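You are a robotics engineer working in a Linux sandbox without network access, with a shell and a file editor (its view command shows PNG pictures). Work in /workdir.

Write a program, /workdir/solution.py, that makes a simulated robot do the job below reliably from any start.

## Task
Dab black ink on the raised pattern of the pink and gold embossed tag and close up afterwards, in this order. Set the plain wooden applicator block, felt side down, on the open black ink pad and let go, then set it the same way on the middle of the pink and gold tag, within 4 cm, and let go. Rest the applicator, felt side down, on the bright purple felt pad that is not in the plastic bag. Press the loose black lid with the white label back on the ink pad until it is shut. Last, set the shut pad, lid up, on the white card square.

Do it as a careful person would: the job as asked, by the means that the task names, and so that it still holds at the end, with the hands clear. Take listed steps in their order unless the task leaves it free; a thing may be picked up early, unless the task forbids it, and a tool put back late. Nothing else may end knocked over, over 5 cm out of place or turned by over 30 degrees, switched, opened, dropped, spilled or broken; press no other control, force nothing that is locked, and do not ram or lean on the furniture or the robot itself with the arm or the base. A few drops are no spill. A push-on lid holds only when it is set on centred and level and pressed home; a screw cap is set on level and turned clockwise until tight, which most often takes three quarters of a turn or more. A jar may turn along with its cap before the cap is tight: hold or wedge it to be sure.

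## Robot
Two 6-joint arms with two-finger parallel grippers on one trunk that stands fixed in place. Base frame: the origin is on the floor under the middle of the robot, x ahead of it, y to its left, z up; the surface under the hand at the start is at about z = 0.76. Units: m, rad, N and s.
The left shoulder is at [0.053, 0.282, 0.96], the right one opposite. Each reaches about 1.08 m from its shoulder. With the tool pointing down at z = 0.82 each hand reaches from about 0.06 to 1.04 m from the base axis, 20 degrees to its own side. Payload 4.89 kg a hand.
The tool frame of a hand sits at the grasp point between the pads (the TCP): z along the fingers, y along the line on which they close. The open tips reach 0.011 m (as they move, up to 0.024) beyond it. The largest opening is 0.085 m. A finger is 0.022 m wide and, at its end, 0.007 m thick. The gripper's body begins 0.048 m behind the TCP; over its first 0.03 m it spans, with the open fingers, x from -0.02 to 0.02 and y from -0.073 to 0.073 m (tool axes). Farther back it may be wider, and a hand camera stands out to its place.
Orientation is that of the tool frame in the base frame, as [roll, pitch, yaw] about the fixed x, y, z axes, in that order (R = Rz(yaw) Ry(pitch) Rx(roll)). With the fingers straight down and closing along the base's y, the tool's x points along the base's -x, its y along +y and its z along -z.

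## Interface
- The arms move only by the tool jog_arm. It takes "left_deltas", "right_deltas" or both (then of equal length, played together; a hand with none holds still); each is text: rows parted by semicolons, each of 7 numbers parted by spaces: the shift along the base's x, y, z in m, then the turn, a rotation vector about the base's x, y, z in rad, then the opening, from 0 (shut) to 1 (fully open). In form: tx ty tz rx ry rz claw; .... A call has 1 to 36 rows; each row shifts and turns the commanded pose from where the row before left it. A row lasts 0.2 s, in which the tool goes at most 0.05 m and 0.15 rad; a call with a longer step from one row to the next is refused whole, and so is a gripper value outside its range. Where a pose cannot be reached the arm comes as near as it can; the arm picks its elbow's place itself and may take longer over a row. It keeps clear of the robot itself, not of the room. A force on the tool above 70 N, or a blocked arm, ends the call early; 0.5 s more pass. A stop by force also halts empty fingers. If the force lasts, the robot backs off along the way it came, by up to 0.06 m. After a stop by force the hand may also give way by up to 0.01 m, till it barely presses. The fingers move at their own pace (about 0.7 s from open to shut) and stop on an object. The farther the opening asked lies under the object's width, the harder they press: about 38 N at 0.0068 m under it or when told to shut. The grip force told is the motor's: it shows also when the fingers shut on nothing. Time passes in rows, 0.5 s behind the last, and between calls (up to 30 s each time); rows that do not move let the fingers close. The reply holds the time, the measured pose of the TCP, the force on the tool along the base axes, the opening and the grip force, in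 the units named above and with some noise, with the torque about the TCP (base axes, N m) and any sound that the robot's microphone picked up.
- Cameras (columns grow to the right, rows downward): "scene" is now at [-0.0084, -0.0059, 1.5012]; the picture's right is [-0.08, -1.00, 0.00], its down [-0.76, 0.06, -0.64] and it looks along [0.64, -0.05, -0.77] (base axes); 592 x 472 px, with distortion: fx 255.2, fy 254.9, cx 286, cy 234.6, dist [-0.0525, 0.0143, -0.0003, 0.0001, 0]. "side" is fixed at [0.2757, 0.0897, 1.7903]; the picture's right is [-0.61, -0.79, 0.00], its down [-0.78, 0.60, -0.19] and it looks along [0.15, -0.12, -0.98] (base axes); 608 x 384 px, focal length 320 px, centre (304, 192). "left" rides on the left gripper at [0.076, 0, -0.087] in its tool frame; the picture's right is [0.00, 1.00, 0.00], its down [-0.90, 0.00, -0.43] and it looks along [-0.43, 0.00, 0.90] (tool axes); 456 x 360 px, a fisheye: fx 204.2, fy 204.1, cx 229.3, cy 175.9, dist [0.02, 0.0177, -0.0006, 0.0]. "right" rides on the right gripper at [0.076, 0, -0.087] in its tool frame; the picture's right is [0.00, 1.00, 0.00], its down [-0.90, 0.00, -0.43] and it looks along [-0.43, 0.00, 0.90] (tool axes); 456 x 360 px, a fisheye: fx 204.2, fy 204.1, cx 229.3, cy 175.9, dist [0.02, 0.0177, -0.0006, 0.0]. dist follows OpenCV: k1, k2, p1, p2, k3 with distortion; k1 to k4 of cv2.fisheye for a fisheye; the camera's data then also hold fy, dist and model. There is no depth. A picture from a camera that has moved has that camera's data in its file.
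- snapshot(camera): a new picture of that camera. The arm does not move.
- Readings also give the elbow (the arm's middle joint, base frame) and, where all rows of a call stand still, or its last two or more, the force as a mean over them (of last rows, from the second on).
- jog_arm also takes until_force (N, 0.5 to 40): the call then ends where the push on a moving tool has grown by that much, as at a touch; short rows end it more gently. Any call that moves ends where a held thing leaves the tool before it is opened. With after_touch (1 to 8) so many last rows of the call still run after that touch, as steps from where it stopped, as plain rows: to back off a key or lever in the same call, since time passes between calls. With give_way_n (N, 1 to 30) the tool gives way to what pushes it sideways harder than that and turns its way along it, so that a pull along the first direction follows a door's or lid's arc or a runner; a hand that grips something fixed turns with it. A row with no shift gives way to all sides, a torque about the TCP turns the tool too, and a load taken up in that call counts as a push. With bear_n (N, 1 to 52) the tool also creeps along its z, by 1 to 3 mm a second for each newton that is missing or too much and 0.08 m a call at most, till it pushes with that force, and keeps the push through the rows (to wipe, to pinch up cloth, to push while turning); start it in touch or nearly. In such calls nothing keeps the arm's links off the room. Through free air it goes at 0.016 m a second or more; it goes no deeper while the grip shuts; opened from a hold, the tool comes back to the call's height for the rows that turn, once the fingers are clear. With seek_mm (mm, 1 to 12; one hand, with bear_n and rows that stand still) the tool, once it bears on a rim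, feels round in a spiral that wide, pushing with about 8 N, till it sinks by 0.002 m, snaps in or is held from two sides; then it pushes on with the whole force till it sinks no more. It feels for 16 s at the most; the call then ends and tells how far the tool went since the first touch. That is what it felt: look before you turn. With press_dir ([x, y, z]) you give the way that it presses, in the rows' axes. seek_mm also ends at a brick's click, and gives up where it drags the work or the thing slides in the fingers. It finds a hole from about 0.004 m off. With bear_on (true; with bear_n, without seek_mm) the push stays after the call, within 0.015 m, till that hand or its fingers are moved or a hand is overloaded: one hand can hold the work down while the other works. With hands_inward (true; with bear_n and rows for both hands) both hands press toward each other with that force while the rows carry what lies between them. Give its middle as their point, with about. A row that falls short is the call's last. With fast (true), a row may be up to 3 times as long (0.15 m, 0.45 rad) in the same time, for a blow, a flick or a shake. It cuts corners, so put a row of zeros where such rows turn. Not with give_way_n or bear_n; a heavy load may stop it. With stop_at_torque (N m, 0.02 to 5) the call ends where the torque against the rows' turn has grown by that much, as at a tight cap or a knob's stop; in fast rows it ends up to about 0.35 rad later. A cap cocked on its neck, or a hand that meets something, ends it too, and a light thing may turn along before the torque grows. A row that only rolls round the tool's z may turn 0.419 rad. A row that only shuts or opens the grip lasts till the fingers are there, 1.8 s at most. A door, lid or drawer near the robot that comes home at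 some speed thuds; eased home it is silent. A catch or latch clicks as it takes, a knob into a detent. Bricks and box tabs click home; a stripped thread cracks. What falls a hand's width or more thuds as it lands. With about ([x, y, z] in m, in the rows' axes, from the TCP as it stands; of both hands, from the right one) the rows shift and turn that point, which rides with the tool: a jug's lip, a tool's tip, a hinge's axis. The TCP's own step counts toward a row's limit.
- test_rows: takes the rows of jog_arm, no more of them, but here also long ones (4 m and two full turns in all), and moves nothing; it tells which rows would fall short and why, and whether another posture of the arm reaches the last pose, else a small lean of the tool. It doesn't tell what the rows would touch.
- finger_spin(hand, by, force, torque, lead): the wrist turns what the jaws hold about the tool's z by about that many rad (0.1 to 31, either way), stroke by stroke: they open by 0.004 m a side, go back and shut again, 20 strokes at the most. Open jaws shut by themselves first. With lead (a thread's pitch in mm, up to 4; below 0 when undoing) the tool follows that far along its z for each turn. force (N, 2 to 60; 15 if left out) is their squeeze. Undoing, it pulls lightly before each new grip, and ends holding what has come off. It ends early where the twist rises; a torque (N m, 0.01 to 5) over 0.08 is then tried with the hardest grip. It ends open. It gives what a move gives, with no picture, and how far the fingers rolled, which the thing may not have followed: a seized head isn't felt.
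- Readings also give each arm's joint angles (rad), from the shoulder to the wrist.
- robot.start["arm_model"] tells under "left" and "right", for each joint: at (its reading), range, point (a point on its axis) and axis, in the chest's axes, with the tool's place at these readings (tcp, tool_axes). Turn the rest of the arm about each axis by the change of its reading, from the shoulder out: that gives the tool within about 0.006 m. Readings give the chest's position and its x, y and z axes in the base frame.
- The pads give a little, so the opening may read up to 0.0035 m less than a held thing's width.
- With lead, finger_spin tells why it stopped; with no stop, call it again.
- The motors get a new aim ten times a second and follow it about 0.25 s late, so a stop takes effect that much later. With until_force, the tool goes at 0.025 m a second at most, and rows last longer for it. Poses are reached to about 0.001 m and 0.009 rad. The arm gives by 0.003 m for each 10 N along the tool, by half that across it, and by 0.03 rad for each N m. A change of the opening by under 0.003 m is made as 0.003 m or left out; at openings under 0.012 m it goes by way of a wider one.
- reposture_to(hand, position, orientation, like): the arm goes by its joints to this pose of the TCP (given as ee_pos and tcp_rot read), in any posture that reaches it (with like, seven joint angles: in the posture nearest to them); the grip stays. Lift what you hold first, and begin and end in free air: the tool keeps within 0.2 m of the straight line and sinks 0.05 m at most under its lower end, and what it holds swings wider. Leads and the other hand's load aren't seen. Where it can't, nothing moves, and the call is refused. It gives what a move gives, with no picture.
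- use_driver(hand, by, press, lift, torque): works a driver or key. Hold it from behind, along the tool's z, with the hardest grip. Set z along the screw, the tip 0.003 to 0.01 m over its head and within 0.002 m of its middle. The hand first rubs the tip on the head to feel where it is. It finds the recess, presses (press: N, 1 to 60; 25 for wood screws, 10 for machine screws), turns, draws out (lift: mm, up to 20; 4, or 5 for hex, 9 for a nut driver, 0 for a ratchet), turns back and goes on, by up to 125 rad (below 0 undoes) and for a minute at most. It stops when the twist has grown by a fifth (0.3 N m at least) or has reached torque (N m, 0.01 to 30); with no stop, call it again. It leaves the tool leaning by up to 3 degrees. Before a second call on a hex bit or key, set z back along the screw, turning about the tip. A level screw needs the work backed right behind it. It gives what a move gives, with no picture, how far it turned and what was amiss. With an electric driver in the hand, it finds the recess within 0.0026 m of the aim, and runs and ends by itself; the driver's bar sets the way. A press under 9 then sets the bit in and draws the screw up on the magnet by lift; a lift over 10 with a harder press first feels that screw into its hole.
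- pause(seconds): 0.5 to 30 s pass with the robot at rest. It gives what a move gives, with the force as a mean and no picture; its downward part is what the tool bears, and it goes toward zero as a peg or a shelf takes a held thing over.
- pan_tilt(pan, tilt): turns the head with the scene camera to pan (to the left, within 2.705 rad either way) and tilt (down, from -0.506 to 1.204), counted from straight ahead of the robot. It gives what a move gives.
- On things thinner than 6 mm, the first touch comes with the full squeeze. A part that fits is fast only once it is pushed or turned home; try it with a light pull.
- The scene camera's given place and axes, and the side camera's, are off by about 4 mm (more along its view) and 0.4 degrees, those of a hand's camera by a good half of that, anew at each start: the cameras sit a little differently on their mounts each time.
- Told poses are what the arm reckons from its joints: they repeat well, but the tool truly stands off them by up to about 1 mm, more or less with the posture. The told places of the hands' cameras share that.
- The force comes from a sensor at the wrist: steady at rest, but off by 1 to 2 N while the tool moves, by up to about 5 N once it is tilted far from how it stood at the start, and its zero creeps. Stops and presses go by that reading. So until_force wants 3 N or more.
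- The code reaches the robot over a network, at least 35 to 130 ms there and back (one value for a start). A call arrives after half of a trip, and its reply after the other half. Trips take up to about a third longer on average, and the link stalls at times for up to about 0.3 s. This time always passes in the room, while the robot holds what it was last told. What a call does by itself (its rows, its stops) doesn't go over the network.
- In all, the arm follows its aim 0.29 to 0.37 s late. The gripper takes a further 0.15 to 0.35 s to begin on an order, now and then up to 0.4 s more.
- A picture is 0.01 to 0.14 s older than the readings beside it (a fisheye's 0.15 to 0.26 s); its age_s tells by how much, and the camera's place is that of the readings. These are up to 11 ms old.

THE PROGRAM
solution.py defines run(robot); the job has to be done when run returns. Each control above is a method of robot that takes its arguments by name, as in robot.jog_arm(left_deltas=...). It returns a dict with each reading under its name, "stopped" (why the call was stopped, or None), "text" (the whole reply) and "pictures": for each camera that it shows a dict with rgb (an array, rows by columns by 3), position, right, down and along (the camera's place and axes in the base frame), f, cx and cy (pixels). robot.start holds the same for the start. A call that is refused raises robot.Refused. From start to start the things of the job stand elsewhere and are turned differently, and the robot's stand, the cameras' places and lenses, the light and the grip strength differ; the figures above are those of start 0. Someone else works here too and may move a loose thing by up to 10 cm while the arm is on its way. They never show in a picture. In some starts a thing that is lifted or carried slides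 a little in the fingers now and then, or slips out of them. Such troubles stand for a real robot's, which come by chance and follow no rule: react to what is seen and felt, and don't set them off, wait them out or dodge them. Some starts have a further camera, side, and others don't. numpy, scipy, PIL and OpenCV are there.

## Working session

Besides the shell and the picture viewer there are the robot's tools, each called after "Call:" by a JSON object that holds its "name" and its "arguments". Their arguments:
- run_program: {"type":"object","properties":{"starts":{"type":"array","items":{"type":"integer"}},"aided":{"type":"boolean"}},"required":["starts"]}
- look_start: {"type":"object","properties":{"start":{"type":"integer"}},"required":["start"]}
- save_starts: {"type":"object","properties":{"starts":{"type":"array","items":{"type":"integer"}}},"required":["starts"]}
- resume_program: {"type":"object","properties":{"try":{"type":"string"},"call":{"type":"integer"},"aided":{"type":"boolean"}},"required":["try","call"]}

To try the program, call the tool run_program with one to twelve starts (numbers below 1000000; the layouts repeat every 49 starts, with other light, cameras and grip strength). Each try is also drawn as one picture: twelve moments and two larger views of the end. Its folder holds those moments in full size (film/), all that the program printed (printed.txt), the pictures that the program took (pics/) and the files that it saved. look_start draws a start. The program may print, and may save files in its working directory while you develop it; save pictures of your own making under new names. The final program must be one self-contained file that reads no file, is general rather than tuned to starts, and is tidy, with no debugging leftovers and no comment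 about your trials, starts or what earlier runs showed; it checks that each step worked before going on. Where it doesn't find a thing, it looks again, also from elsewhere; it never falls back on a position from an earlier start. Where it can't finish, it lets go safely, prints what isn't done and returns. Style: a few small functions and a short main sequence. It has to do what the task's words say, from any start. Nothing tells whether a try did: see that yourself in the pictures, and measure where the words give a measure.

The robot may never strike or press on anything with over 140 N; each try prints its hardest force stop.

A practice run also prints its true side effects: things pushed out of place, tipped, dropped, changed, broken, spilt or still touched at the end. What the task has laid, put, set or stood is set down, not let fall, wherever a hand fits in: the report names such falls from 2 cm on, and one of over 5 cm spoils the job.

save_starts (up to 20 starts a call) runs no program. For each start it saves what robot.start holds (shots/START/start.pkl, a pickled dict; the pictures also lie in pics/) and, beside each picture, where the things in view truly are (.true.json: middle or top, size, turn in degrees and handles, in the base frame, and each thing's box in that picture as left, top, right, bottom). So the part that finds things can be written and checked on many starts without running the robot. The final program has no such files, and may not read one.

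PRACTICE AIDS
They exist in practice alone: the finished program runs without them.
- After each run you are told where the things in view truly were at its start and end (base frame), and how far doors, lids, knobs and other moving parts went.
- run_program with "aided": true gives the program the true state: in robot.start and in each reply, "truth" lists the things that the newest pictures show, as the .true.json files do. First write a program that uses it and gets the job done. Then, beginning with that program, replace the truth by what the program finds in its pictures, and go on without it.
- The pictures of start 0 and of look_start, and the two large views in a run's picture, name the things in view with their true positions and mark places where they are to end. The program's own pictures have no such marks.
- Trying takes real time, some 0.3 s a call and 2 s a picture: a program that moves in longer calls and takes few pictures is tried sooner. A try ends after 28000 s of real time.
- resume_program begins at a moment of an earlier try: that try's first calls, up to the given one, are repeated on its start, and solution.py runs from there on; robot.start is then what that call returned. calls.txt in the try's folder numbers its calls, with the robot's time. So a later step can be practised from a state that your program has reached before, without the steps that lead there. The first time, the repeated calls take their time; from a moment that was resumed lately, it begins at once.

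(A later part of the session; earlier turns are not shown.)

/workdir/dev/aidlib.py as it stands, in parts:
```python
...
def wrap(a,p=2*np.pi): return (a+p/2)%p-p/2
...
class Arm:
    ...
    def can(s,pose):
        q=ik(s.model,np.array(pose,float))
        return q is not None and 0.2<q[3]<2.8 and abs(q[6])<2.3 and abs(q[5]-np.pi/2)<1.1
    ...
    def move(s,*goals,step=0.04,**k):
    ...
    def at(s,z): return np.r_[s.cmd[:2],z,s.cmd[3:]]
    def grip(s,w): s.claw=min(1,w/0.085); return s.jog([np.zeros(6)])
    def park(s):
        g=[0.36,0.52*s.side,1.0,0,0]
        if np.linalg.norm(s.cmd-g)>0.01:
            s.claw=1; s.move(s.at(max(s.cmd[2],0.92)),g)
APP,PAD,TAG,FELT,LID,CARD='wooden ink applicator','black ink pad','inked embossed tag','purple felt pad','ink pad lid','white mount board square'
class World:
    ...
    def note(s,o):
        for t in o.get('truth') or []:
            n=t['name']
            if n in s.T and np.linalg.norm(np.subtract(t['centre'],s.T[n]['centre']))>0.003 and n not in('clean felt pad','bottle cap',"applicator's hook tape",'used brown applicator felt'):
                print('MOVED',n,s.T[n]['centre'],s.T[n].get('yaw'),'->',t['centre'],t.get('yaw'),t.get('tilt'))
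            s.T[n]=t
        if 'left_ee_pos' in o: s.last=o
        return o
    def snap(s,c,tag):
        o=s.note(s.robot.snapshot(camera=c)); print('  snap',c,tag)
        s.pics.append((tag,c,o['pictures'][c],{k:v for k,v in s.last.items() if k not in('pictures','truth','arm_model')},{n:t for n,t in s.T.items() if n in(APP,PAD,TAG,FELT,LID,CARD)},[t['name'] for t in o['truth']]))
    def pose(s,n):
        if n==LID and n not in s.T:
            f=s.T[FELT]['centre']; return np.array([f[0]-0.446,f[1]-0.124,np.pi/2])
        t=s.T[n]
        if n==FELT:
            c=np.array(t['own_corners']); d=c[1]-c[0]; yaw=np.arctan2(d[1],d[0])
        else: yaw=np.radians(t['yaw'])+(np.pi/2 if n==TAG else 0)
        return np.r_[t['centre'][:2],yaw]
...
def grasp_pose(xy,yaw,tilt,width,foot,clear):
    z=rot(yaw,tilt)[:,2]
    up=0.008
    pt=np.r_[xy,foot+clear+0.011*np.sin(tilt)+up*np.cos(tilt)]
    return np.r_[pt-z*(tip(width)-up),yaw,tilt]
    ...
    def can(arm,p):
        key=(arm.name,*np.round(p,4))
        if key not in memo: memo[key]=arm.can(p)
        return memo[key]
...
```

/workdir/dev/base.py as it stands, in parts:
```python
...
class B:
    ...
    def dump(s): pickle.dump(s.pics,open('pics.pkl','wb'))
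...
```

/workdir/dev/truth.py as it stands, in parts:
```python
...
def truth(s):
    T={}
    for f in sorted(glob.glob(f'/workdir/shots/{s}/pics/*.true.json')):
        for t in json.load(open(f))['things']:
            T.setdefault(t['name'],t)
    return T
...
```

```bash
cd /workdir && cat solution.py | tail -120; cat dev/cam.py; cat dev/truth.py
```

```text
        s.pics.append((tag,c,o['pictures'][c],{k:v for k,v in s.last.items() if k not in('pictures','truth','arm_model')},{n:t for n,t in s.T.items() if n in(APP,PAD,TAG,FELT,LID,CARD)},[t['name'] for t in o['truth']]))
    def pose(s,n):
        if n==LID and n not in s.T:
            f=s.T[FELT]['centre']; return np.array([f[0]-0.446,f[1]-0.124,np.pi/2])
        t=s.T[n]
        if n==FELT:
            c=np.array(t['own_corners']); d=c[1]-c[0]; yaw=np.arctan2(d[1],d[0])
        else: yaw=np.radians(t['yaw'])+(np.pi/2 if n==TAG else 0)
        return np.r_[t['centre'][:2],yaw]
    def use(s,arm):
        for a in s.arms:
            if a is not arm: a.park()
SIZE={APP:(0.056,0.036),LID:(0.096,0.066),PAD:(0.096,0.066)}
def grasp_pose(xy,yaw,tilt,width,foot,clear):
    z=rot(yaw,tilt)[:,2]
    up=0.008
    pt=np.r_[xy,foot+clear+0.011*np.sin(tilt)+up*np.cos(tilt)]
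    return np.r_[pt-z*(tip(width)-up),yaw,tilt]
def plan(w,thing,src,dst,foot,top,carry):
    opts=[]
    clear=0.005 if thing==APP else 0.003
    for arm in w.arms:
        base=np.array([0.06,0.42*arm.side])
        rs=np.arctan2(*(src[:2]-base)[::-1]); rd=np.arctan2(*(dst[:2]-base)[::-1])
        for k in range(4):
            if thing!=APP and k%2: continue
            width=SIZE[thing][1-k%2]
            for dev in ((0,-.2,.2) if thing==APP else (0,)):
              y0=rs+wrap(src[2]+k*np.pi/2+dev-rs)
              for m in range(12 if thing==APP else 4):
                off=m*np.pi/6 if thing==APP else m*np.pi/2
                mis=abs(wrap(off,np.pi))
                if thing==LID and mis>0.1: continue
                if thing==PAD: mis=0
                y1=rd+wrap(dst[2]+k*np.pi/2+off-rd)
                for tilt in np.radians(np.arange(0,51,5)):
                    cost=6*tilt+0.6*(k%2)+5*abs(dev)+0.5*mis+0.3*(abs(y0-rs)**2+abs(y1-rd)**2)+2*(np.linalg.norm(src[:2]-base)+np.linalg.norm(dst[:2]-base))
                    opts.append((cost,arm,width,y0,y1,tilt))
    opts.sort(key=lambda o:o[0]); memo={}
    def can(arm,p):
        key=(arm.name,*np.round(p,4))
        if key not in memo: memo[key]=arm.can(p)
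        return memo[key]
    for cost,arm,width,y0,y1,tilt in opts:
        a=grasp_pose(src[:2],y0,tilt,width,foot,clear); b=grasp_pose(dst[:2],y1,tilt,width,top,clear)
        if can(arm,a) and can(arm,b): return arm,width,a,b
def view(w,arm,p,yaw,tag):
    base=np.array([0.06,0.42*arm.side]); d=p[:2]-base; r=np.arctan2(d[1],d[0]); d/=np.linalg.norm(d)
    for back,tilt,y in [(0,0,yaw),(0,0,r),(0.03,0.15,r),(0.06,0.15,r),(0.09,.2,r),(0.12,.2,r),(0.15,.2,r)]:
        g=np.r_[p[:2]-back*d,0.88,y,tilt]
        if arm.can(g): break
    arm.claw=1
    arm.move(arm.at(max(arm.cmd[2],0.88)),g); w.snap(arm.name,tag)
def transfer(w,thing,target,tag):
    top={PAD:TABLE+(0.016 if thing==APP else 0.009),TAG:TABLE+0.001,FELT:TABLE+0.003,CARD:TABLE+0.002}[target]
    for attempt in range(6):
        print('TRANSFER',thing,target,attempt)
        w.snap('scene',tag+':scene')
        def replan():
            foot=w.T[thing]['foot_top_z'][0]-(0.003 if thing==APP else 0) if thing in w.T else TABLE
            return (*plan(w,thing,w.pose(thing),w.pose(target),foot,top,0),foot)
        arm,width,a,b,foot=replan(); w.use(arm)
        view(w,arm,w.pose(target),b[3],tag+':target')
        view(w,arm,w.pose(thing),a[3],tag+':thing')
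        arm2,width,a,b,foot=replan()
        if arm2 is not arm: continue
        print('PLAN',arm.name,width,np.round(a,3),np.round(b,3),w.T[thing].get('tilt'))
        p0=w.pose(thing)
        arm.claw=min(1,(width+0.016)/0.085)
        arm.move(np.r_[a[:2],0.88,a[3:]],a+[0,0,0.035,0,0]); w.snap(arm.name,tag+':hover')
        if np.linalg.norm(w.pose(thing)[:2]-p0[:2])>0.004: continue
        o=arm.move(a,step=0.005,until_force=6)
        if o['stopped']: print('BLOCKED'); arm.move(arm.at(0.88)); continue
        arm.grip(0); w.snap(arm.name,tag+':grip')
        if abs(arm.width()-width)>0.004: print('MISS'); arm.grip(0.085); arm.move(arm.at(0.88)); continue
        zc=a[2]-foot+TABLE+0.035
        o=arm.move(arm.at(zc),np.r_[b[:2],zc,b[3:]],step=0.025)
        w.snap(arm.name,tag+':over')
        t=w.T[thing]; print('HELD',t['centre'],t['yaw'],t['tilt'],'exp z',foot)
        if arm.width()<width-0.005: print('LOST'); arm.grip(0.085); arm.move(arm.at(0.88)); continue
        d=w.pose(target)-w.pose(thing)
        if np.linalg.norm(d[:2])>0.003 or thing==LID:
            print('CORR',d); b[:2]+=d[:2]
            if thing==LID: b[3]+=wrap(d[2],np.pi)
            arm.move(np.r_[b[:2],zc,b[3:]],step=0.025)
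        o=arm.move(arm.at(b[2]-0.006),step=0.002,until_force=3.5); print('TOUCH',arm.measured()[2]-b[2])
        if thing==LID:
            o=arm.move(arm.at(arm.cmd[2]-0.014),step=0.0007,until_force=25); print('PRESS',arm.measured()[2]-b[2], 'snap' in o['text'])
        arm.grip(width+0.016); arm.move(arm.at(0.86)); arm.grip(0.085); w.snap(arm.name,tag+':after')
        d=w.pose(target)-w.pose(thing); print('RESULT',d[:2],w.T[thing]['tilt'],w.T[thing]['foot_top_z'])
        if np.linalg.norm(d[:2])<0.012: return True

def run(robot):
    w=World(robot)
    for a in w.arms: a.park()
    w.note(robot.pan_tilt(pan=0.0,tilt=0.85)); w.snap('scene','s')
    def sh():
        t=w.T.get('stained craft sheet'); print('SHEET',t and (t['centre'],t['top_z'],t['own_corners']), w.T.get('used brown applicator felt',{}).get('centre'),w.last['left_wrist_force'],w.last['right_wrist_force'])
    L,R=w.arms; p=w.pose(APP)
    f=w.T[FELT]['centre']; dx,dy=f[0]-0.866,f[1]-0.124
    if p[1]-dy>0.125: lift,pin=L,R
    else: lift,pin=R,L
    q=p[:2]+[0,0.095*pin.side]
    yaw=wrap(p[2]+0.5*lift.side,np.pi)-0.5*lift.side
    a=grasp_pose(p[:2],yaw,0,0.036,0.76,0.005)
    for t in np.arange(0,0.7,0.09):
        a=grasp_pose(p[:2],yaw,t,0.036,0.76,0.005)
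        if lift.can(a): break
    g=grasp_pose(q,-pin.side*np.radians(65),0.5,0.0,0.76,0.0)
    print(a,g,pin.can(g))
    pin.claw=0; pin.move(np.r_[g[:2],0.88,g[3:]],g+[0,0,.012,0,0]); pin.move(g-[0,0,.01,0,0],step=0.002,until_force=4)
    pin.move(pin.at(pin.cmd[2]-0.004),step=0.002)
    lift.claw=0.62; lift.move(np.r_[a[:2],0.88,a[3:]],a+[0,0,.02,0,0]); lift.move(a,step=0.01); lift.grip(0); w.snap('scene','0'); sh()
    for dz in (0.01,0.02,0.03,0.04):
        lift.move(lift.at(a[2]+dz),step=0.01); w.snap('scene',str(dz)); sh()
    b=lift.cmd.copy()
    for d in (0.01,0.02,0.03,0.05,0.07,0.1,0.14):
        lift.move(b+[0,d*lift.side,0,0,0],step=0.01); w.snap('scene',str(d)); sh()
    w.snap(lift.name,'e'); w.snap(pin.name,'e')
    pickle.dump(w.pics,open('pics.pkl','wb'))
import numpy as np, cv2
def project(p, pts):
    d=np.asarray(pts,float)-p['position']
    x,y,z=d@np.asarray(p['right']),d@np.asarray(p['down']),d@np.asarray(p['along'])
    k=p.get('dist'); fy=p.get('fy',p['f'])
    if p.get('model')=='fisheye':
        r=np.hypot(x,y)+1e-12; t=np.arctan2(r,z); t2=t*t
        s=t*(1+t2*(k[0]+t2*(k[1]+t2*(k[2]+t2*k[3]))))/r
        u,v=x*s,y*s
    else:
        z=np.maximum(z,1e-3); u,v=x/z,y/z
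        if k is not None:
            r2=u*u+v*v; g=1+r2*(k[0]+r2*(k[1]+r2*k[4]))
            u,v=u*g+2*k[2]*u*v+k[3]*(r2+2*u*u), v*g+k[2]*(r2+2*v*v)+2*k[3]*u*v
    return np.stack([p['f']*u+p['cx'],fy*v+p['cy']],-1)
def ortho(p,c,half,res,z):
    hx,hy=(half,half) if np.isscalar(half) else half
    xs=c[0]+hx-np.arange(int(2*hx/res))*res; ys=c[1]+hy-np.arange(int(2*hy/res))*res
    X,Y=np.meshgrid(xs,ys,indexing='ij')
    uv=project(p,np.stack([X,Y,np.full_like(X,z)],-1)).astype(np.float32)
    return cv2.remap(p['rgb'],uv[...,0],uv[...,1],cv2.INTER_CUBIC)
def sheet(ims,n):
    ims=list(ims)
    while len(ims)%n: ims.append(np.zeros_like(ims[0]))
    return np.vstack([np.hstack(ims[i:i+n]) for i in range(0,len(ims),n)])
def save(f,im): cv2.imwrite(f,np.ascontiguousarray(im[...,::-1]))
import json,glob,pickle
def truth(s):
    T={}
    for f in sorted(glob.glob(f'/workdir/shots/{s}/pics/*.true.json')):
        for t in json.load(open(f))['things']:
            T.setdefault(t['name'],t)
    return T
def start(s): return pickle.load(open(f'/workdir/shots/{s}/start.pkl','rb'))
```

```bash
cd /workdir && for s in 0 2 47; do echo == $s; grep -E "SHEET|^  [lr] " runs/009_start$s/printed.txt | cut -c1-260; done; ls runs/009_start2 runs/009_start2/film
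```

```text
== 0
  l 9 {} -> 2.5 [0.3599, 0.5197, 0.9999] [-0.   0.2] [0.5, -0.5, -0.1] 0.0853 0.1 []
  r 9 {} -> 5.0 [0.3594, -0.5196, 1.0001] [-0.   0.2] [0.1, -0.6, 0.7] 0.0853 0.0 []
  l 19 {} -> 10.6 [0.8081, 0.113, 0.7989] [-65.   28.6] [-1.6, -0.5, -1.7] 0.0 28.8 []
  l 12 {'until_force': 4} -> 13.0 [0.8085, 0.1132, 0.787] [-64.9  28.5] [-1.4, -0.1, -0.6] 0.0 27.9 ['stopped in row 9 (left hand): the force on the tool changed by as much as was asked; the commanded pose now li']
  l 3 {} -> 14.2 [0.8085, 0.1133, 0.7869] [-65.1  28.7] [-3.4, 0.0, 6.1] 0.0 27.8 []
  r 20 {} -> 19.0 [0.8114, 0.0133, 0.8074] [-2.1  0.1] [0.1, -0.4, 0.1] 0.0531 0.0 []
  r 3 {} -> 20.3 [0.811, 0.0131, 0.7878] [-2.1  0.1] [-0.5, -0.5, 0.9] 0.0531 0.1 []
  r 1 {} -> 22.4 [0.8108, 0.0129, 0.7881] [-2.2  0.2] [0.2, -0.8, 2.9] 0.036 37.4 []
SHEET ([0.698, 0.125, 0.76], 0.763, [[0.552, 0.226, 0.76], [0.566, 0.006, 0.76], [0.845, 0.024, 0.763], [0.831, 0.244, 0.76]]) None [-2.7, -0.1, 5.7] [0.2, -0.8, 2.9]
  r 2 {} -> 23.5 [0.8108, 0.0128, 0.7975] [-2.2  0.2] [-0.7, -0.1, 0.1] 0.036 37.8 []
SHEET ([0.698, 0.125, 0.761], 0.772, [[0.552, 0.226, 0.76], [0.566, 0.006, 0.76], [0.844, 0.025, 0.772], [0.83, 0.244, 0.76]]) None [-3.1, -0.2, 5.8] [-0.7, -0.1, 0.1]
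  r 2 {} -> 24.6 [0.8114, 0.0125, 0.8076] [-2.1  0.2] [0.0, -0.6, -0.3] 0.036 37.3 []
SHEET ([0.698, 0.125, 0.762], 0.782, [[0.552, 0.226, 0.76], [0.567, 0.006, 0.763], [0.844, 0.027, 0.782], [0.83, 0.244, 0.76]]) None [-2.9, -0.4, 5.9] [0.0, -0.6, -0.3]
  r 2 {} -> 25.7 [0.8112, 0.0125, 0.8175] [-2.2  0.2] [0.1, -0.6, -0.4] 0.036 37.9 []
SHEET ([0.698, 0.125, 0.763], 0.794, [[0.552, 0.226, 0.76], [0.566, 0.006, 0.766], [0.842, 0.031, 0.794], [0.83, 0.244, 0.76]]) None [-2.9, -0.3, 5.6] [0.1, -0.6, -0.4]
  r 2 {} -> 26.8 [0.8109, 0.0135, 0.8279] [-2.2  0.2] [-0.4, -0.9, -0.3] 0.036 37.6 []
SHEET ([0.698, 0.125, 0.76], 0.76, [[0.552, 0.226, 0.76], [0.566, 0.006, 0.76], [0.845, 0.024, 0.76], [0.83, 0.244, 0.76]]) None [-2.9, -0.4, 5.8] [-0.4, -0.9, -0.3]
  r 1 {} -> 27.8 [0.8104, 0.0032, 0.8277] [-2.1  0.2] [-1.0, -0.5, 0.4] 0.036 37.5 []
SHEET ([0.698, 0.125, 0.76], 0.76, [[0.552, 0.226, 0.76], [0.566, 0.006, 0.76], [0.845, 0.024, 0.76], [0.83, 0.244, 0.76]]) None [-2.8, 0.0, 5.9] [-1.0, -0.5, 0.4]
  r 1 {} -> 28.7 [0.8109, -0.0072, 0.8276] [-2.2  0.2] [0.0, 0.0, -0.3] 0.036 37.9 []
SHEET ([0.698, 0.125, 0.76], 0.76, [[0.552, 0.226, 0.76], [0.566, 0.006, 0.76], [0.845, 0.024, 0.76], [0.83, 0.244, 0.76]]) None [-2.7, -0.3, 5.9] [0.0, 0.0, -0.3]
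  r 1 {} -> 29.6 [0.8109, -0.0172, 0.8274] [-2.1  0.2] [-0.3, -0.2, -0.8] 0.036 37.5 []
SHEET ([0.698, 0.125, 0.76], 0.76, [[0.552, 0.226, 0.76], [0.566, 0.006, 0.76], [0.845, 0.024, 0.76], [0.83, 0.244, 0.76]]) None [-3.0, 0.3, 6.1] [-0.3, -0.2, -0.8]
  r 3 {} -> 30.9 [0.8114, -0.0371, 0.8276] [-2.2  0.2] [0.0, 0.1, -0.4] 0.036 37.3 []
SHEET ([0.698, 0.125, 0.76], 0.76, [[0.552, 0.226, 0.76], [0.566, 0.006, 0.76], [0.845, 0.024, 0.76], [0.83, 0.244, 0.76]]) None [-3.1, 0.3, 6.2] [0.0, 0.1, -0.4]
  r 3 {} -> 32.2 [0.8109, -0.0574, 0.8273] [-2.2  0.2] [0.0, -0.4, 0.1] 0.036 37.7 []
SHEET ([0.698, 0.125, 0.76], 0.76, [[0.552, 0.226, 0.76], [0.566, 0.006, 0.76], [0.845, 0.024, 0.76], [0.83, 0.244, 0.76]]) None [-2.9, -0.1, 5.8] [0.0, -0.4, 0.1]
  r 3 {} -> 33.5 [0.8108, -0.0872, 0.8278] [-2.2  0.2] [0.2, -0.5, -0.2] 0.036 37.9 []
SHEET ([0.698, 0.125, 0.76], 0.76, [[0.552, 0.226, 0.76], [0.566, 0.006, 0.76], [0.845, 0.024, 0.76], [0.83, 0.244, 0.76]]) None [-3.3, 0.0, 6.4] [0.2, -0.5, -0.2]
  r 4 {} -> 35.0 [0.8107, -0.1277, 0.8281] [-2.2  0.2] [0.6, -0.5, -0.3] 0.036 37.1 []
SHEET ([0.698, 0.125, 0.76], 0.76, [[0.552, 0.226, 0.76], [0.566, 0.006, 0.76], [0.845, 0.024, 0.76], [0.83, 0.244, 0.76]]) None [-2.8, -0.1, 5.7] [0.6, -0.5, -0.3]
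== 2
  l 11 {} -> 2.9 [0.3592, 0.5191, 1.0003] [0.  0.1] [-0.5, -0.2, -0.5] 0.0853 0.2 []
  r 11 {} -> 5.9 [0.3598, -0.5198, 0.9991] [0.  0.2] [0.7, 0.5, 0.4] 0.0853 0.0 []
  r 20 {} -> 12.1 [0.6986, 0.0372, 0.798] [64.9 28.6] [0.4, 0.2, 1.0] 0.0 26.8 []
  r 12 {'until_force': 4} -> 14.4 [0.6986, 0.0371, 0.787] [64.9 28.6] [0.0, 0.3, 1.6] 0.0 26.3 ['stopped in row 8 (right hand): the force on the tool changed by as much as was asked; the commanded pose now l']
  r 3 {} -> 15.8 [0.6986, 0.037, 0.7868] [64.8 28.7] [-1.5, -0.3, 9.2] 0.0 26.6 []
  l 16 {} -> 19.7 [0.701, 0.1385, 0.8084] [-101.8   -0. ] [0.0, -0.5, 0.4] 0.0531 0.1 []
  l 3 {} -> 21.1 [0.7014, 0.1387, 0.788] [-101.8   -0. ] [-0.2, -0.1, 0.0] 0.0531 0.0 []
  l 1 {} -> 23.2 [0.701, 0.1386, 0.7885] [-101.8   -0. ] [-0.5, -0.2, 0.1] 0.036 33.4 []
SHEET ([0.698, 0.125, 0.761], 0.766, [[0.551, 0.226, 0.76], [0.566, 0.006, 0.76], [0.844, 0.025, 0.76], [0.829, 0.245, 0.76]]) None [-0.5, -0.2, 0.1] [-1.4, -0.2, 9.0]
  l 2 {} -> 24.5 [0.7015, 0.1384, 0.7979] [-101.9   -0. ] [0.2, -0.3, -1.0] 0.036 33.1 []
SHEET ([0.698, 0.124, 0.765], 0.773, [[0.553, 0.226, 0.76], [0.566, 0.006, 0.76], [0.843, 0.023, 0.76], [0.829, 0.243, 0.76]]) None [0.2, -0.3, -1.0] [-1.8, -0.1, 9.1]
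  l 2 {} -> 25.8 [0.7008, 0.1392, 0.8085] [-101.9   -0. ] [0.5, -0.4, -0.9] 0.036 32.7 []
SHEET ([0.697, 0.123, 0.77], 0.783, [[0.552, 0.22, 0.76], [0.566, 0.006, 0.76], [0.844, 0.023, 0.761], [0.826, 0.243, 0.76]]) None [0.5, -0.4, -0.9] [-1.6, -0.5, 9.2]
  l 2 {} -> 27.1 [0.7014, 0.1388, 0.8186] [-101.9   -0. ] [0.6, -0.9, -0.7] 0.036 33.0 []
SHEET ([0.698, 0.12, 0.777], 0.795, [[0.552, 0.216, 0.772], [0.566, 0.007, 0.76], [0.844, 0.023, 0.761], [0.83, 0.232, 0.761]]) None [0.6, -0.9, -0.7] [-1.7, -0.4, 9.0]
  l 2 {} -> 28.4 [0.701, 0.1387, 0.8279] [-101.9   -0. ] [0.2, 0.0, -1.1] 0.036 33.1 []
SHEET ([0.698, 0.117, 0.784], 0.808, [[0.553, 0.22, 0.792], [0.566, 0.007, 0.76], [0.843, 0.019, 0.771], [0.831, 0.219, 0.76]]) None [0.2, 0.0, -1.1] [-1.4, -0.2, 8.9]
  l 2 {} -> 29.8 [0.7009, 0.1489, 0.8279] [-101.9   -0. ] [0.2, -0.9, -0.5] 0.036 33.1 []
SHEET ([0.696, 0.119, 0.784], 0.803, [[0.549, 0.214, 0.795], [0.567, 0.004, 0.76], [0.845, 0.026, 0.762], [0.824, 0.233, 0.774]]) None [0.2, -0.9, -0.5] [-1.7, -0.7, 9.0]
  l 1 {} -> 31.0 [0.701, 0.1589, 0.8279] [-101.8   -0. ] [-0.4, -0.7, -0.8] 0.036 33.1 []
SHEET ([0.698, 0.125, 0.762], 0.77, [[0.552, 0.227, 0.76], [0.566, 0.007, 0.76], [0.844, 0.024, 0.76], [0.829, 0.244, 0.762]]) [0.704, 0.162, 0.767] [-0.4, -0.7, -0.8] [-1.7, -0.3, 8.6]
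  l 2 {} -> 32.3 [0.7009, 0.1685, 0.8286] [-101.9   -0. ] [0.1, -0.8, -0.8] 0.036 32.3 []
SHEET ([0.698, 0.125, 0.762], 0.77, [[0.552, 0.227, 0.76], [0.566, 0.006, 0.76], [0.844, 0.024, 0.76], [0.829, 0.244, 0.762]]) [0.704, 0.162, 0.767] [0.1, -0.8, -0.8] [-1.4, -0.5, 9.0]
  l 2 {} -> 33.6 [0.7013, 0.1886, 0.8282] [-101.9   -0. ] [-0.8, -0.6, -0.3] 0.036 32.7 []
SHEET ([0.698, 0.125, 0.762], 0.77, [[0.552, 0.227, 0.76], [0.566, 0.006, 0.76], [0.844, 0.024, 0.76], [0.829, 0.244, 0.762]]) [0.704, 0.162, 0.766] [-0.8, -0.6, -0.3] [-1.5, -0.9, 8.7]
  l 3 {} -> 35.0 [0.7009, 0.2091, 0.8286] [-101.8   -0. ] [0.3, -0.3, -0.2] 0.036 32.9 []
SHEET ([0.698, 0.125, 0.762], 0.77, [[0.552, 0.227, 0.76], [0.566, 0.006, 0.76], [0.844, 0.024, 0.76], [0.829, 0.244, 0.762]]) [0.704, 0.163, 0.766] [0.3, -0.3, -0.2] [-1.4, -0.4, 9.1]
  l 3 {} -> 36.6 [0.7013, 0.2391, 0.8287] [-101.9   -0. ] [-0.5, -0.5, 0.2] 0.036 32.6 []
SHEET ([0.698, 0.125, 0.762], 0.77, [[0.552, 0.227, 0.76], [0.566, 0.007, 0.76], [0.844, 0.024, 0.76], [0.829, 0.244, 0.762]]) [0.704, 0.163, 0.766] [-0.5, -0.5, 0.2] [-1.8, -0.6, 9.3]
  l 5 {} -> 38.5 [0.7007, 0.2784, 0.8284] [-101.9   -0. ] [-0.2, -0.1, -0.9] 0.036 32.8 []
SHEET ([0.698, 0.125, 0.762], 0.769, [[0.552, 0.227, 0.76], [0.566, 0.006, 0.76], [0.844, 0.024, 0.76], [0.829, 0.244, 0.762]]) [0.703, 0.163, 0.766] [-0.2, -0.1, -0.9] [-1.7, -0.7, 9.3]
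== 47
  l 12 {} -> 3.1 [0.3597, 0.5194, 0.9994] [-0.   0.2] [-0.1, -0.4, 0.1] 0.0851 0.0 []
  r 11 {} -> 6.0 [0.36, -0.5192, 0.9994] [0.  0.2] [-0.1, 0.2, -0.2] 0.0851 0.1 []
  l 18 {} -> 11.6 [0.8094, 0.1458, 0.7985] [-64.8  28.9] [0.6, -0.4, 0.4] 0.0 12.5 []
  l 12 {'until_force': 4} -> 13.9 [0.8095, 0.1463, 0.7876] [-64.8  28.8] [1.0, -0.4, 0.6] 0.0 11.9 ['stopped in row 9 (left hand): the force on the tool changed by as much as was asked; the commanded pose now li']
  l 3 {} -> 15.2 [0.8095, 0.1464, 0.7874] [-64.9  29. ] [-0.6, -0.4, 7.5] 0.0 12.3 []
  r 21 {} -> 20.1 [0.8144, 0.0447, 0.8086] [-13.    0.1] [-0.3, 0.3, 0.8] 0.0531 0.0 []
  r 3 {} -> 21.4 [0.8143, 0.0442, 0.7882] [-13.    0.1] [-0.3, 0.4, 0.8] 0.0531 0.2 []
  r 1 {} -> 22.9 [0.8137, 0.0448, 0.7886] [-13.    0.2] [-0.5, -0.1, 0.1] 0.036 21.7 []
SHEET ([0.799, 0.075, 0.761], 0.767, [[0.652, 0.176, 0.76], [0.667, -0.044, 0.76], [0.945, -0.025, 0.76], [0.93, 0.195, 0.76]]) None [-0.7, -0.5, 7.3] [-0.5, -0.1, 0.1]
  r 2 {} -> 24.2 [0.8143, 0.0451, 0.7985] [-13.    0.2] [0.2, 0.8, -1.2] 0.036 21.5 []
SHEET ([0.799, 0.075, 0.764], 0.773, [[0.652, 0.175, 0.76], [0.669, -0.045, 0.76], [0.945, -0.026, 0.766], [0.93, 0.194, 0.76]]) None [-0.2, -0.6, 7.6] [0.2, 0.8, -1.2]
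  r 2 {} -> 25.4 [0.8139, 0.0449, 0.808] [-13.    0.1] [0.0, 0.6, -1.0] 0.036 21.7 []
SHEET ([0.799, 0.076, 0.769], 0.783, [[0.652, 0.176, 0.76], [0.669, -0.042, 0.76], [0.944, -0.024, 0.773], [0.93, 0.194, 0.76]]) None [-0.2, -0.3, 7.6] [0.0, 0.6, -1.0]
  r 2 {} -> 26.6 [0.8145, 0.0449, 0.8182] [-13.    0.1] [-0.4, 0.2, -0.5] 0.036 21.8 []
SHEET ([0.799, 0.079, 0.775], 0.793, [[0.652, 0.177, 0.761], [0.671, -0.037, 0.76], [0.945, -0.02, 0.784], [0.931, 0.194, 0.76]]) None [-0.4, 0.0, 7.9] [-0.4, 0.2, -0.5]
  r 2 {} -> 27.9 [0.8141, 0.0446, 0.8287] [-13.    0.1] [-0.4, 0.0, -0.7] 0.036 21.9 []
SHEET ([0.798, 0.075, 0.762], 0.77, [[0.652, 0.177, 0.76], [0.666, -0.043, 0.76], [0.943, -0.027, 0.76], [0.931, 0.193, 0.76]]) None [-0.1, -0.5, 7.5] [-0.4, 0.0, -0.7]
  r 2 {} -> 29.1 [0.8144, 0.0351, 0.8285] [-13.    0.2] [0.0, 0.6, 0.0] 0.036 21.9 []
SHEET ([0.798, 0.075, 0.762], 0.769, [[0.652, 0.177, 0.76], [0.666, -0.043, 0.76], [0.943, -0.027, 0.76], [0.931, 0.193, 0.76]]) None [0.0, 0.1, 7.5] [0.0, 0.6, 0.0]
  r 1 {} -> 30.1 [0.814, 0.0245, 0.8287] [-13.    0.2] [0.0, 0.6, -0.5] 0.036 22.1 []
SHEET ([0.798, 0.075, 0.762], 0.769, [[0.652, 0.177, 0.76], [0.666, -0.043, 0.76], [0.943, -0.027, 0.76], [0.931, 0.193, 0.76]]) None [-0.3, 0.0, 7.9] [0.0, 0.6, -0.5]
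  r 1 {} -> 31.2 [0.8146, 0.0146, 0.8283] [-13.    0.1] [-0.1, 0.1, -0.3] 0.036 21.9 []
SHEET ([0.798, 0.075, 0.762], 0.769, [[0.652, 0.177, 0.76], [0.666, -0.043, 0.76], [0.943, -0.027, 0.76], [0.931, 0.193, 0.76]]) None [-0.1, -0.4, 7.8] [-0.1, 0.1, -0.3]
  r 3 {} -> 32.6 [0.8145, -0.0052, 0.8283] [-13.    0.1] [0.0, 0.4, 0.1] 0.036 21.7 []
SHEET ([0.798, 0.075, 0.762], 0.769, [[0.652, 0.177, 0.76], [0.666, -0.043, 0.76], [0.943, -0.027, 0.76], [0.931, 0.193, 0.76]]) None [-0.4, -0.2, 7.3] [0.0, 0.4, 0.1]
  r 3 {} -> 34.0 [0.8139, -0.0256, 0.8287] [-13.    0.2] [-0.1, 0.3, 0.2] 0.036 20.8 []
SHEET ([0.798, 0.075, 0.762], 0.769, [[0.652, 0.177, 0.76], [0.666, -0.043, 0.76], [0.943, -0.027, 0.76], [0.931, 0.193, 0.76]]) None [0.2, 0.0, 7.3] [-0.1, 0.3, 0.2]
  r 3 {} -> 35.5 [0.8143, -0.0551, 0.8281] [-13.    0.2] [-0.3, 0.9, -0.1] 0.036 22.0 []
SHEET ([0.798, 0.075, 0.762], 0.768, [[0.652, 0.177, 0.76], [0.666, -0.043, 0.76], [0.943, -0.027, 0.76], [0.931, 0.193, 0.76]]) None [-0.4, -0.1, 7.6] [-0.3, 0.9, -0.1]
  r 5 {} -> 37.3 [0.8141, -0.0957, 0.8281] [-13.    0.2] [-0.3, 0.5, 0.1] 0.036 22.0 []
SHEET ([0.798, 0.075, 0.762], 0.768, [[0.652, 0.177, 0.76], [0.666, -0.043, 0.76], [0.943, -0.027, 0.76], [0.931, 0.193, 0.76]]) None [-0.6, -0.3, 7.6] [-0.3, 0.5, 0.1]
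runs/009_start2:
calls.txt
film
film.png
pics
pics.pkl
printed.txt
solution.py

runs/009_start2/film:
00_0s.png
01_7s.png
02_14s.png
03_23s.png
04_25s.png
05_27s.png
06_29s.png
07_31s.png
08_32s.png
09_35s.png
10_37s.png
11_39s.png
```

```bash
cd /workdir && python3 -c "
import sys; sys.path.insert(0,'dev')
from truth import *
import json
T=truth(2)
for n in T:
    if 'applic' in n or 'sheet' in n or 'felt' in n: print(n, json.dumps(T[n])[:600])
"
```

```text
wooden ink applicator {"name": "wooden ink applicator", "centre": [0.702, 0.139, 0.773], "size": [0.056, 0.036, 0.021], "yaw": 78.0, "tilt": 0, "foot_top_z": [0.763, 0.784], "box": [183, 217, 217, 242]}
purple felt pad {"name": "purple felt pad", "centre": [0.866, 0.124, 0.761], "corners": [[0.891, 0.117, 0.761], [0.868, 0.147, 0.761], [0.841, 0.131, 0.761], [0.866, 0.103, 0.761]], "top_z": 0.761, "own_corners": [[0.841, 0.131, 0.761], [0.866, 0.103, 0.761], [0.886, 0.113, 0.761], [0.868, 0.147, 0.761]], "lies_open": 1.0, "box": [191, 269, 210, 283]}
stained craft sheet {"name": "stained craft sheet", "centre": [0.698, 0.125, 0.761], "corners": [[0.844, 0.024, 0.76], [0.83, 0.244, 0.76], [0.552, 0.226, 0.76], [0.566, 0.006, 0.76]], "top_z": 0.763, "own_corners": [[0.552, 0.226, 0.76], [0.566, 0.006, 0.76], [0.844, 0.024, 0.76], [0.83, 0.244, 0.76]], "lies_open": 1.0, "box": [124, 151, 253, 271]}
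green felt pad {"name": "green felt pad", "centre": [0.744, 0.335, 0.77], "corners": [[0.764, 0.323, 0.774], [0.751, 0.357, 0.77], [0.723, 0.345, 0.766], [0.739, 0.313, 0.771]], "top_z": 0.774, "own_corners": [[0.723, 0.345, 0.766], [0.739, 0.313, 0.771], [0.764, 0.323, 0.774], [0.751, 0.357, 0.77]], "lies_open": 1.0, "box": [286, 239, 296, 250]}
speckled grey felt pad {"name": "speckled grey felt pad", "centre": [0.776, 0.245, 0.762], "corners": [[0.798, 0.258, 0.761], [0.753, 0.261, 0.761], [0.754, 0.232, 0.762], [0.798, 0.23, 0.762]], "top_z": 0.762, "own_corners": [[0.753, 0.261, 0.761], [0.754, 0.232, 0.762], [0.798, 0.23, 0.762], [0.798, 0.258, 0.761]], "lies_open": 1.0, "box": [246, 244, 261, 259]}
clean felt pad {"name": "clean felt pad", "centre": [0.745, 0.327, 0.763], "corners": [[0.77, 0.328, 0.762], [0.735, 0.348, 0.762], [0.721, 0.326, 0.764], [0.755, 0.307, 0.765]], "top_z": 0.765, "own_corners": [[0.735, 0.348, 0.762], [0.721, 0.326, 0.764], [0.755, 0.307, 0.765], [0.77, 0.328, 0.762]], "lies_open": 1.0}
```

```bash
cd /workdir && cat > dev/exp_slide.py <<'EOF'

def run(robot):
    w=World(robot)
    for a in w.arms: a.park()
    w.note(robot.pan_tilt(pan=0.0,tilt=0.85)); w.snap('scene','s')
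    def sh():
        t=w.T.get('stained craft sheet'); print('SHEET',t and (t['centre'],t['top_z'],t['own_corners']), w.T.get('used brown applicator felt',{}).get('centre'),w.last['left_wrist_force'],w.last['right_wrist_force'])
    L,R=w.arms; p=w.pose(APP)
    f=w.T[FELT]['centre']; dx,dy=f[0]-0.866,f[1]-0.124
    if p[1]-dy>0.15: lift,pin=L,R
    else: lift,pin=R,L
    q=p[:2]+[0,0.075*pin.side]
    yaw=wrap(p[2],np.pi)
    if abs(yaw)>0.8: yaw=wrap(p[2]+0.5*lift.side,np.pi)-0.5*lift.side
    for t in np.arange(0,0.7,0.09):
        a=grasp_pose(p[:2],yaw,t,0.036,0.76,0.006)
        if lift.can(a): break
    g=grasp_pose(q,-pin.side*np.radians(65),0.6,0.0,0.76,0.0)
    print(a,g,pin.can(g))
    pin.claw=0; pin.move(np.r_[g[:2],0.88,g[3:]],g+[0,0,.012,0,0]); pin.move(g-[0,0,.01,0,0],step=0.002,until_force=4)
    pin.move(pin.at(pin.cmd[2]-0.004),step=0.002)
    lift.claw=0.62; lift.move(np.r_[a[:2],0.88,a[3:]],a+[0,0,.02,0,0]); lift.move(a,step=0.01); lift.grip(0); w.snap('scene','0'); sh()
    lift.move(lift.at(a[2]+0.002),step=0.01)
    b=lift.cmd.copy()
    for d in (0.01,0.02,0.04,0.06,0.08,0.1,0.12,0.14,0.16,0.18):
        lift.move(b+[0,d*lift.side,0,0,0],step=0.005); w.snap('scene',str(d)); sh()
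    lift.move(lift.at(0.86)); w.snap('scene','up'); sh()
    w.snap(lift.name,'e'); w.snap(pin.name,'e')
    pickle.dump(w.pics,open('pics.pkl','wb'))
EOF
cat dev/aidlib.py dev/exp_slide.py > solution.py; python3 - <<'EOF'
import sys; sys.path.insert(0,'/workdir/dev')
from truth import *
import numpy as np
for s in range(49):
    T=truth(s); a=T.get('wooden ink applicator'); f=T.get('purple felt pad'); sh=T.get('stained craft sheet'); p=T.get('black ink pad')
    if not f or not a: print(s,'?'); continue
    dx,dy=f['centre'][0]-.866,f['centre'][1]-.124
    print(s,'off %.2f %.2f'%(dx,dy),'app %.3f %.3f yaw %4d'%(a['centre'][0]-dx,a['centre'][1]-dy,a['yaw']),'sheet top',sh and sh['top_z'],'pad',p and np.round(np.subtract(p['centre'][:2],[dx,dy]),3),p and p['yaw'])
EOF
```

```text
0 off 0.00 0.00 app 0.812 0.012 yaw  178 sheet top 0.763 pad [ 0.627 -0.2  ] 170.0
1 off 0.00 0.00 app 0.937 0.068 yaw  156 sheet top 0.76 pad [ 0.572 -0.227] -23.0
2 off 0.00 0.00 app 0.702 0.139 yaw   78 sheet top 0.763 pad [ 0.613 -0.16 ] -141.0
3 off 0.05 0.00 app 0.672 0.247 yaw  -29 sheet top None pad [ 0.509 -0.065] -94.0
4 off 0.00 0.00 app 0.912 0.069 yaw  148 sheet top 0.76 pad [ 0.616 -0.168] -113.0
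5 off 0.10 0.00 app 0.590 0.150 yaw  159 sheet top None pad [ 0.6   -0.175] -43.0
6 off 0.00 0.00 app 0.637 0.183 yaw -168 sheet top None pad [ 0.584 -0.112] -140.0
7 off 0.05 0.00 app 0.588 0.003 yaw -162 sheet top 0.763 pad [ 0.579 -0.197] -33.0
8 off 0.05 0.05 app 0.674 0.025 yaw -145 sheet top 0.763 pad [ 0.586 -0.182] -137.0
9 off 0.05 0.00 app 0.751 0.137 yaw  -56 sheet top 0.763 pad [ 0.598 -0.203] -39.0
10 off 0.05 0.00 app 0.958 0.052 yaw  -88 sheet top None pad [ 0.514 -0.149] -140.0
11 off 0.05 0.05 app 0.552 0.091 yaw  110 sheet top 0.763 pad [ 0.629 -0.223] -86.0
12 off 0.00 0.00 app 0.712 0.058 yaw  109 sheet top 0.763 pad [ 0.576 -0.125] -9.0
13 off 0.05 0.00 app 0.694 0.057 yaw  -67 sheet top 0.763 pad [ 0.622 -0.196] -74.0
14 off 0.00 0.00 app 0.930 0.041 yaw -142 sheet top 0.76 pad [ 0.619 -0.178] -65.0
15 off 0.10 0.00 app 0.535 0.073 yaw  -89 sheet top 0.76 pad [ 0.577 -0.153] -5.0
16 off 0.05 0.00 app 0.636 0.058 yaw  -37 sheet top 0.763 pad [ 0.507 -0.158] 5.0
17 off 0.00 -0.05 app 0.976 -0.006 yaw   -6 sheet top 0.76 pad [ 0.567 -0.127] -60.0
18 off 0.00 0.05 app 0.641 -0.146 yaw -173 sheet top 0.76 pad [ 0.528 -0.162] -32.0
19 off 0.05 0.05 app 0.735 0.150 yaw   55 sheet top None pad [ 0.594 -0.26 ] -96.0
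20 off 0.05 0.00 app 0.820 0.023 yaw  -42 sheet top None pad [ 0.559 -0.23 ] 36.0
21 off 0.05 0.00 app 0.722 -0.009 yaw  164 sheet top 0.76 pad [ 0.59  -0.182] -82.0
22 off 0.10 0.00 app 0.666 0.245 yaw -103 sheet top 0.763 pad [ 0.596 -0.193] -164.0
23 off 0.05 0.00 app 0.529 0.088 yaw  -49 sheet top None pad [ 0.61  -0.143] 78.0
24 off 0.10 0.00 app 0.647 0.042 yaw  -51 sheet top 0.763 pad [ 0.609 -0.174] 17.0
25 off 0.05 0.00 app 0.800 0.018 yaw   42 sheet top None pad [ 0.57  -0.196] 113.0
26 off 0.05 0.00 app 0.973 -0.032 yaw   -4 sheet top None pad [ 0.634 -0.214] 99.0
27 off 0.05 -0.05 app 0.785 0.003 yaw    9 sheet top 0.762 pad [ 0.575 -0.143] -43.0
28 off 0.05 0.00 app 0.711 0.106 yaw   40 sheet top 0.763 pad [ 0.571 -0.237] -113.0
29 off 0.05 -0.05 app 0.624 0.192 yaw  124 sheet top None pad [ 0.586 -0.183] 93.0
30 off 0.05 -0.05 app 0.936 0.118 yaw  -84 sheet top 0.76 pad [ 0.579 -0.206] 119.0
31 off 0.05 0.05 app 0.720 0.128 yaw  -35 sheet top None pad [ 0.591 -0.038] 15.0
32 off 0.05 0.05 app 0.643 0.144 yaw    6 sheet top None pad [ 0.546 -0.119] 25.0
33 off 0.00 0.05 app 0.611 0.082 yaw -101 sheet top None pad [ 0.561 -0.052] -95.0
34 off 0.05 0.00 app 0.641 0.156 yaw   13 sheet top 0.764 pad [ 0.561 -0.167] -6.0
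35 off 0.05 0.00 app 0.701 0.020 yaw  175 sheet top None pad [ 0.585 -0.179] 99.0
36 off 0.05 0.00 app 0.739 0.101 yaw  157 sheet top 0.763 pad [ 0.525 -0.221] -172.0
37 off 0.10 0.05 app 0.761 0.142 yaw   24 sheet top None pad [ 0.611 -0.151] 92.0
38 off 0.00 0.00 app 0.933 0.110 yaw   45 sheet top 0.76 pad [ 0.612 -0.078] 120.0
39 off 0.05 -0.05 app 0.978 0.093 yaw  165 sheet top None pad [ 0.507 -0.258] -20.0
40 off 0.00 -0.05 app 0.697 0.036 yaw  128 sheet top None pad [ 0.57  -0.109] 91.0
41 off 0.05 -0.05 app 0.790 0.053 yaw   15 sheet top None pad [ 0.619 -0.056] 111.0
42 off 0.05 0.00 app 0.753 0.129 yaw  171 sheet top 0.763 pad [ 0.587 -0.22 ] 34.0
43 off 0.05 0.00 app 0.893 0.066 yaw  149 sheet top None pad [ 0.564 -0.104] 69.0
44 off 0.05 0.00 app 0.774 0.074 yaw  132 sheet top 0.763 pad [ 0.568 -0.233] 166.0
45 off 0.10 0.05 app 0.644 0.257 yaw  -51 sheet top 0.763 pad [ 0.535 -0.061] 67.0
46 off 0.05 -0.05 app 0.716 0.195 yaw -173 sheet top None pad [ 0.565 -0.088] 171.0
47 off 0.10 -0.05 app 0.714 0.094 yaw  -13 sheet top 0.763 pad [ 0.508 -0.188] 65.0
48 off 0.05 0.00 app 0.643 0.198 yaw   73 sheet top None pad [ 0.615 -0.054] -92.0
```

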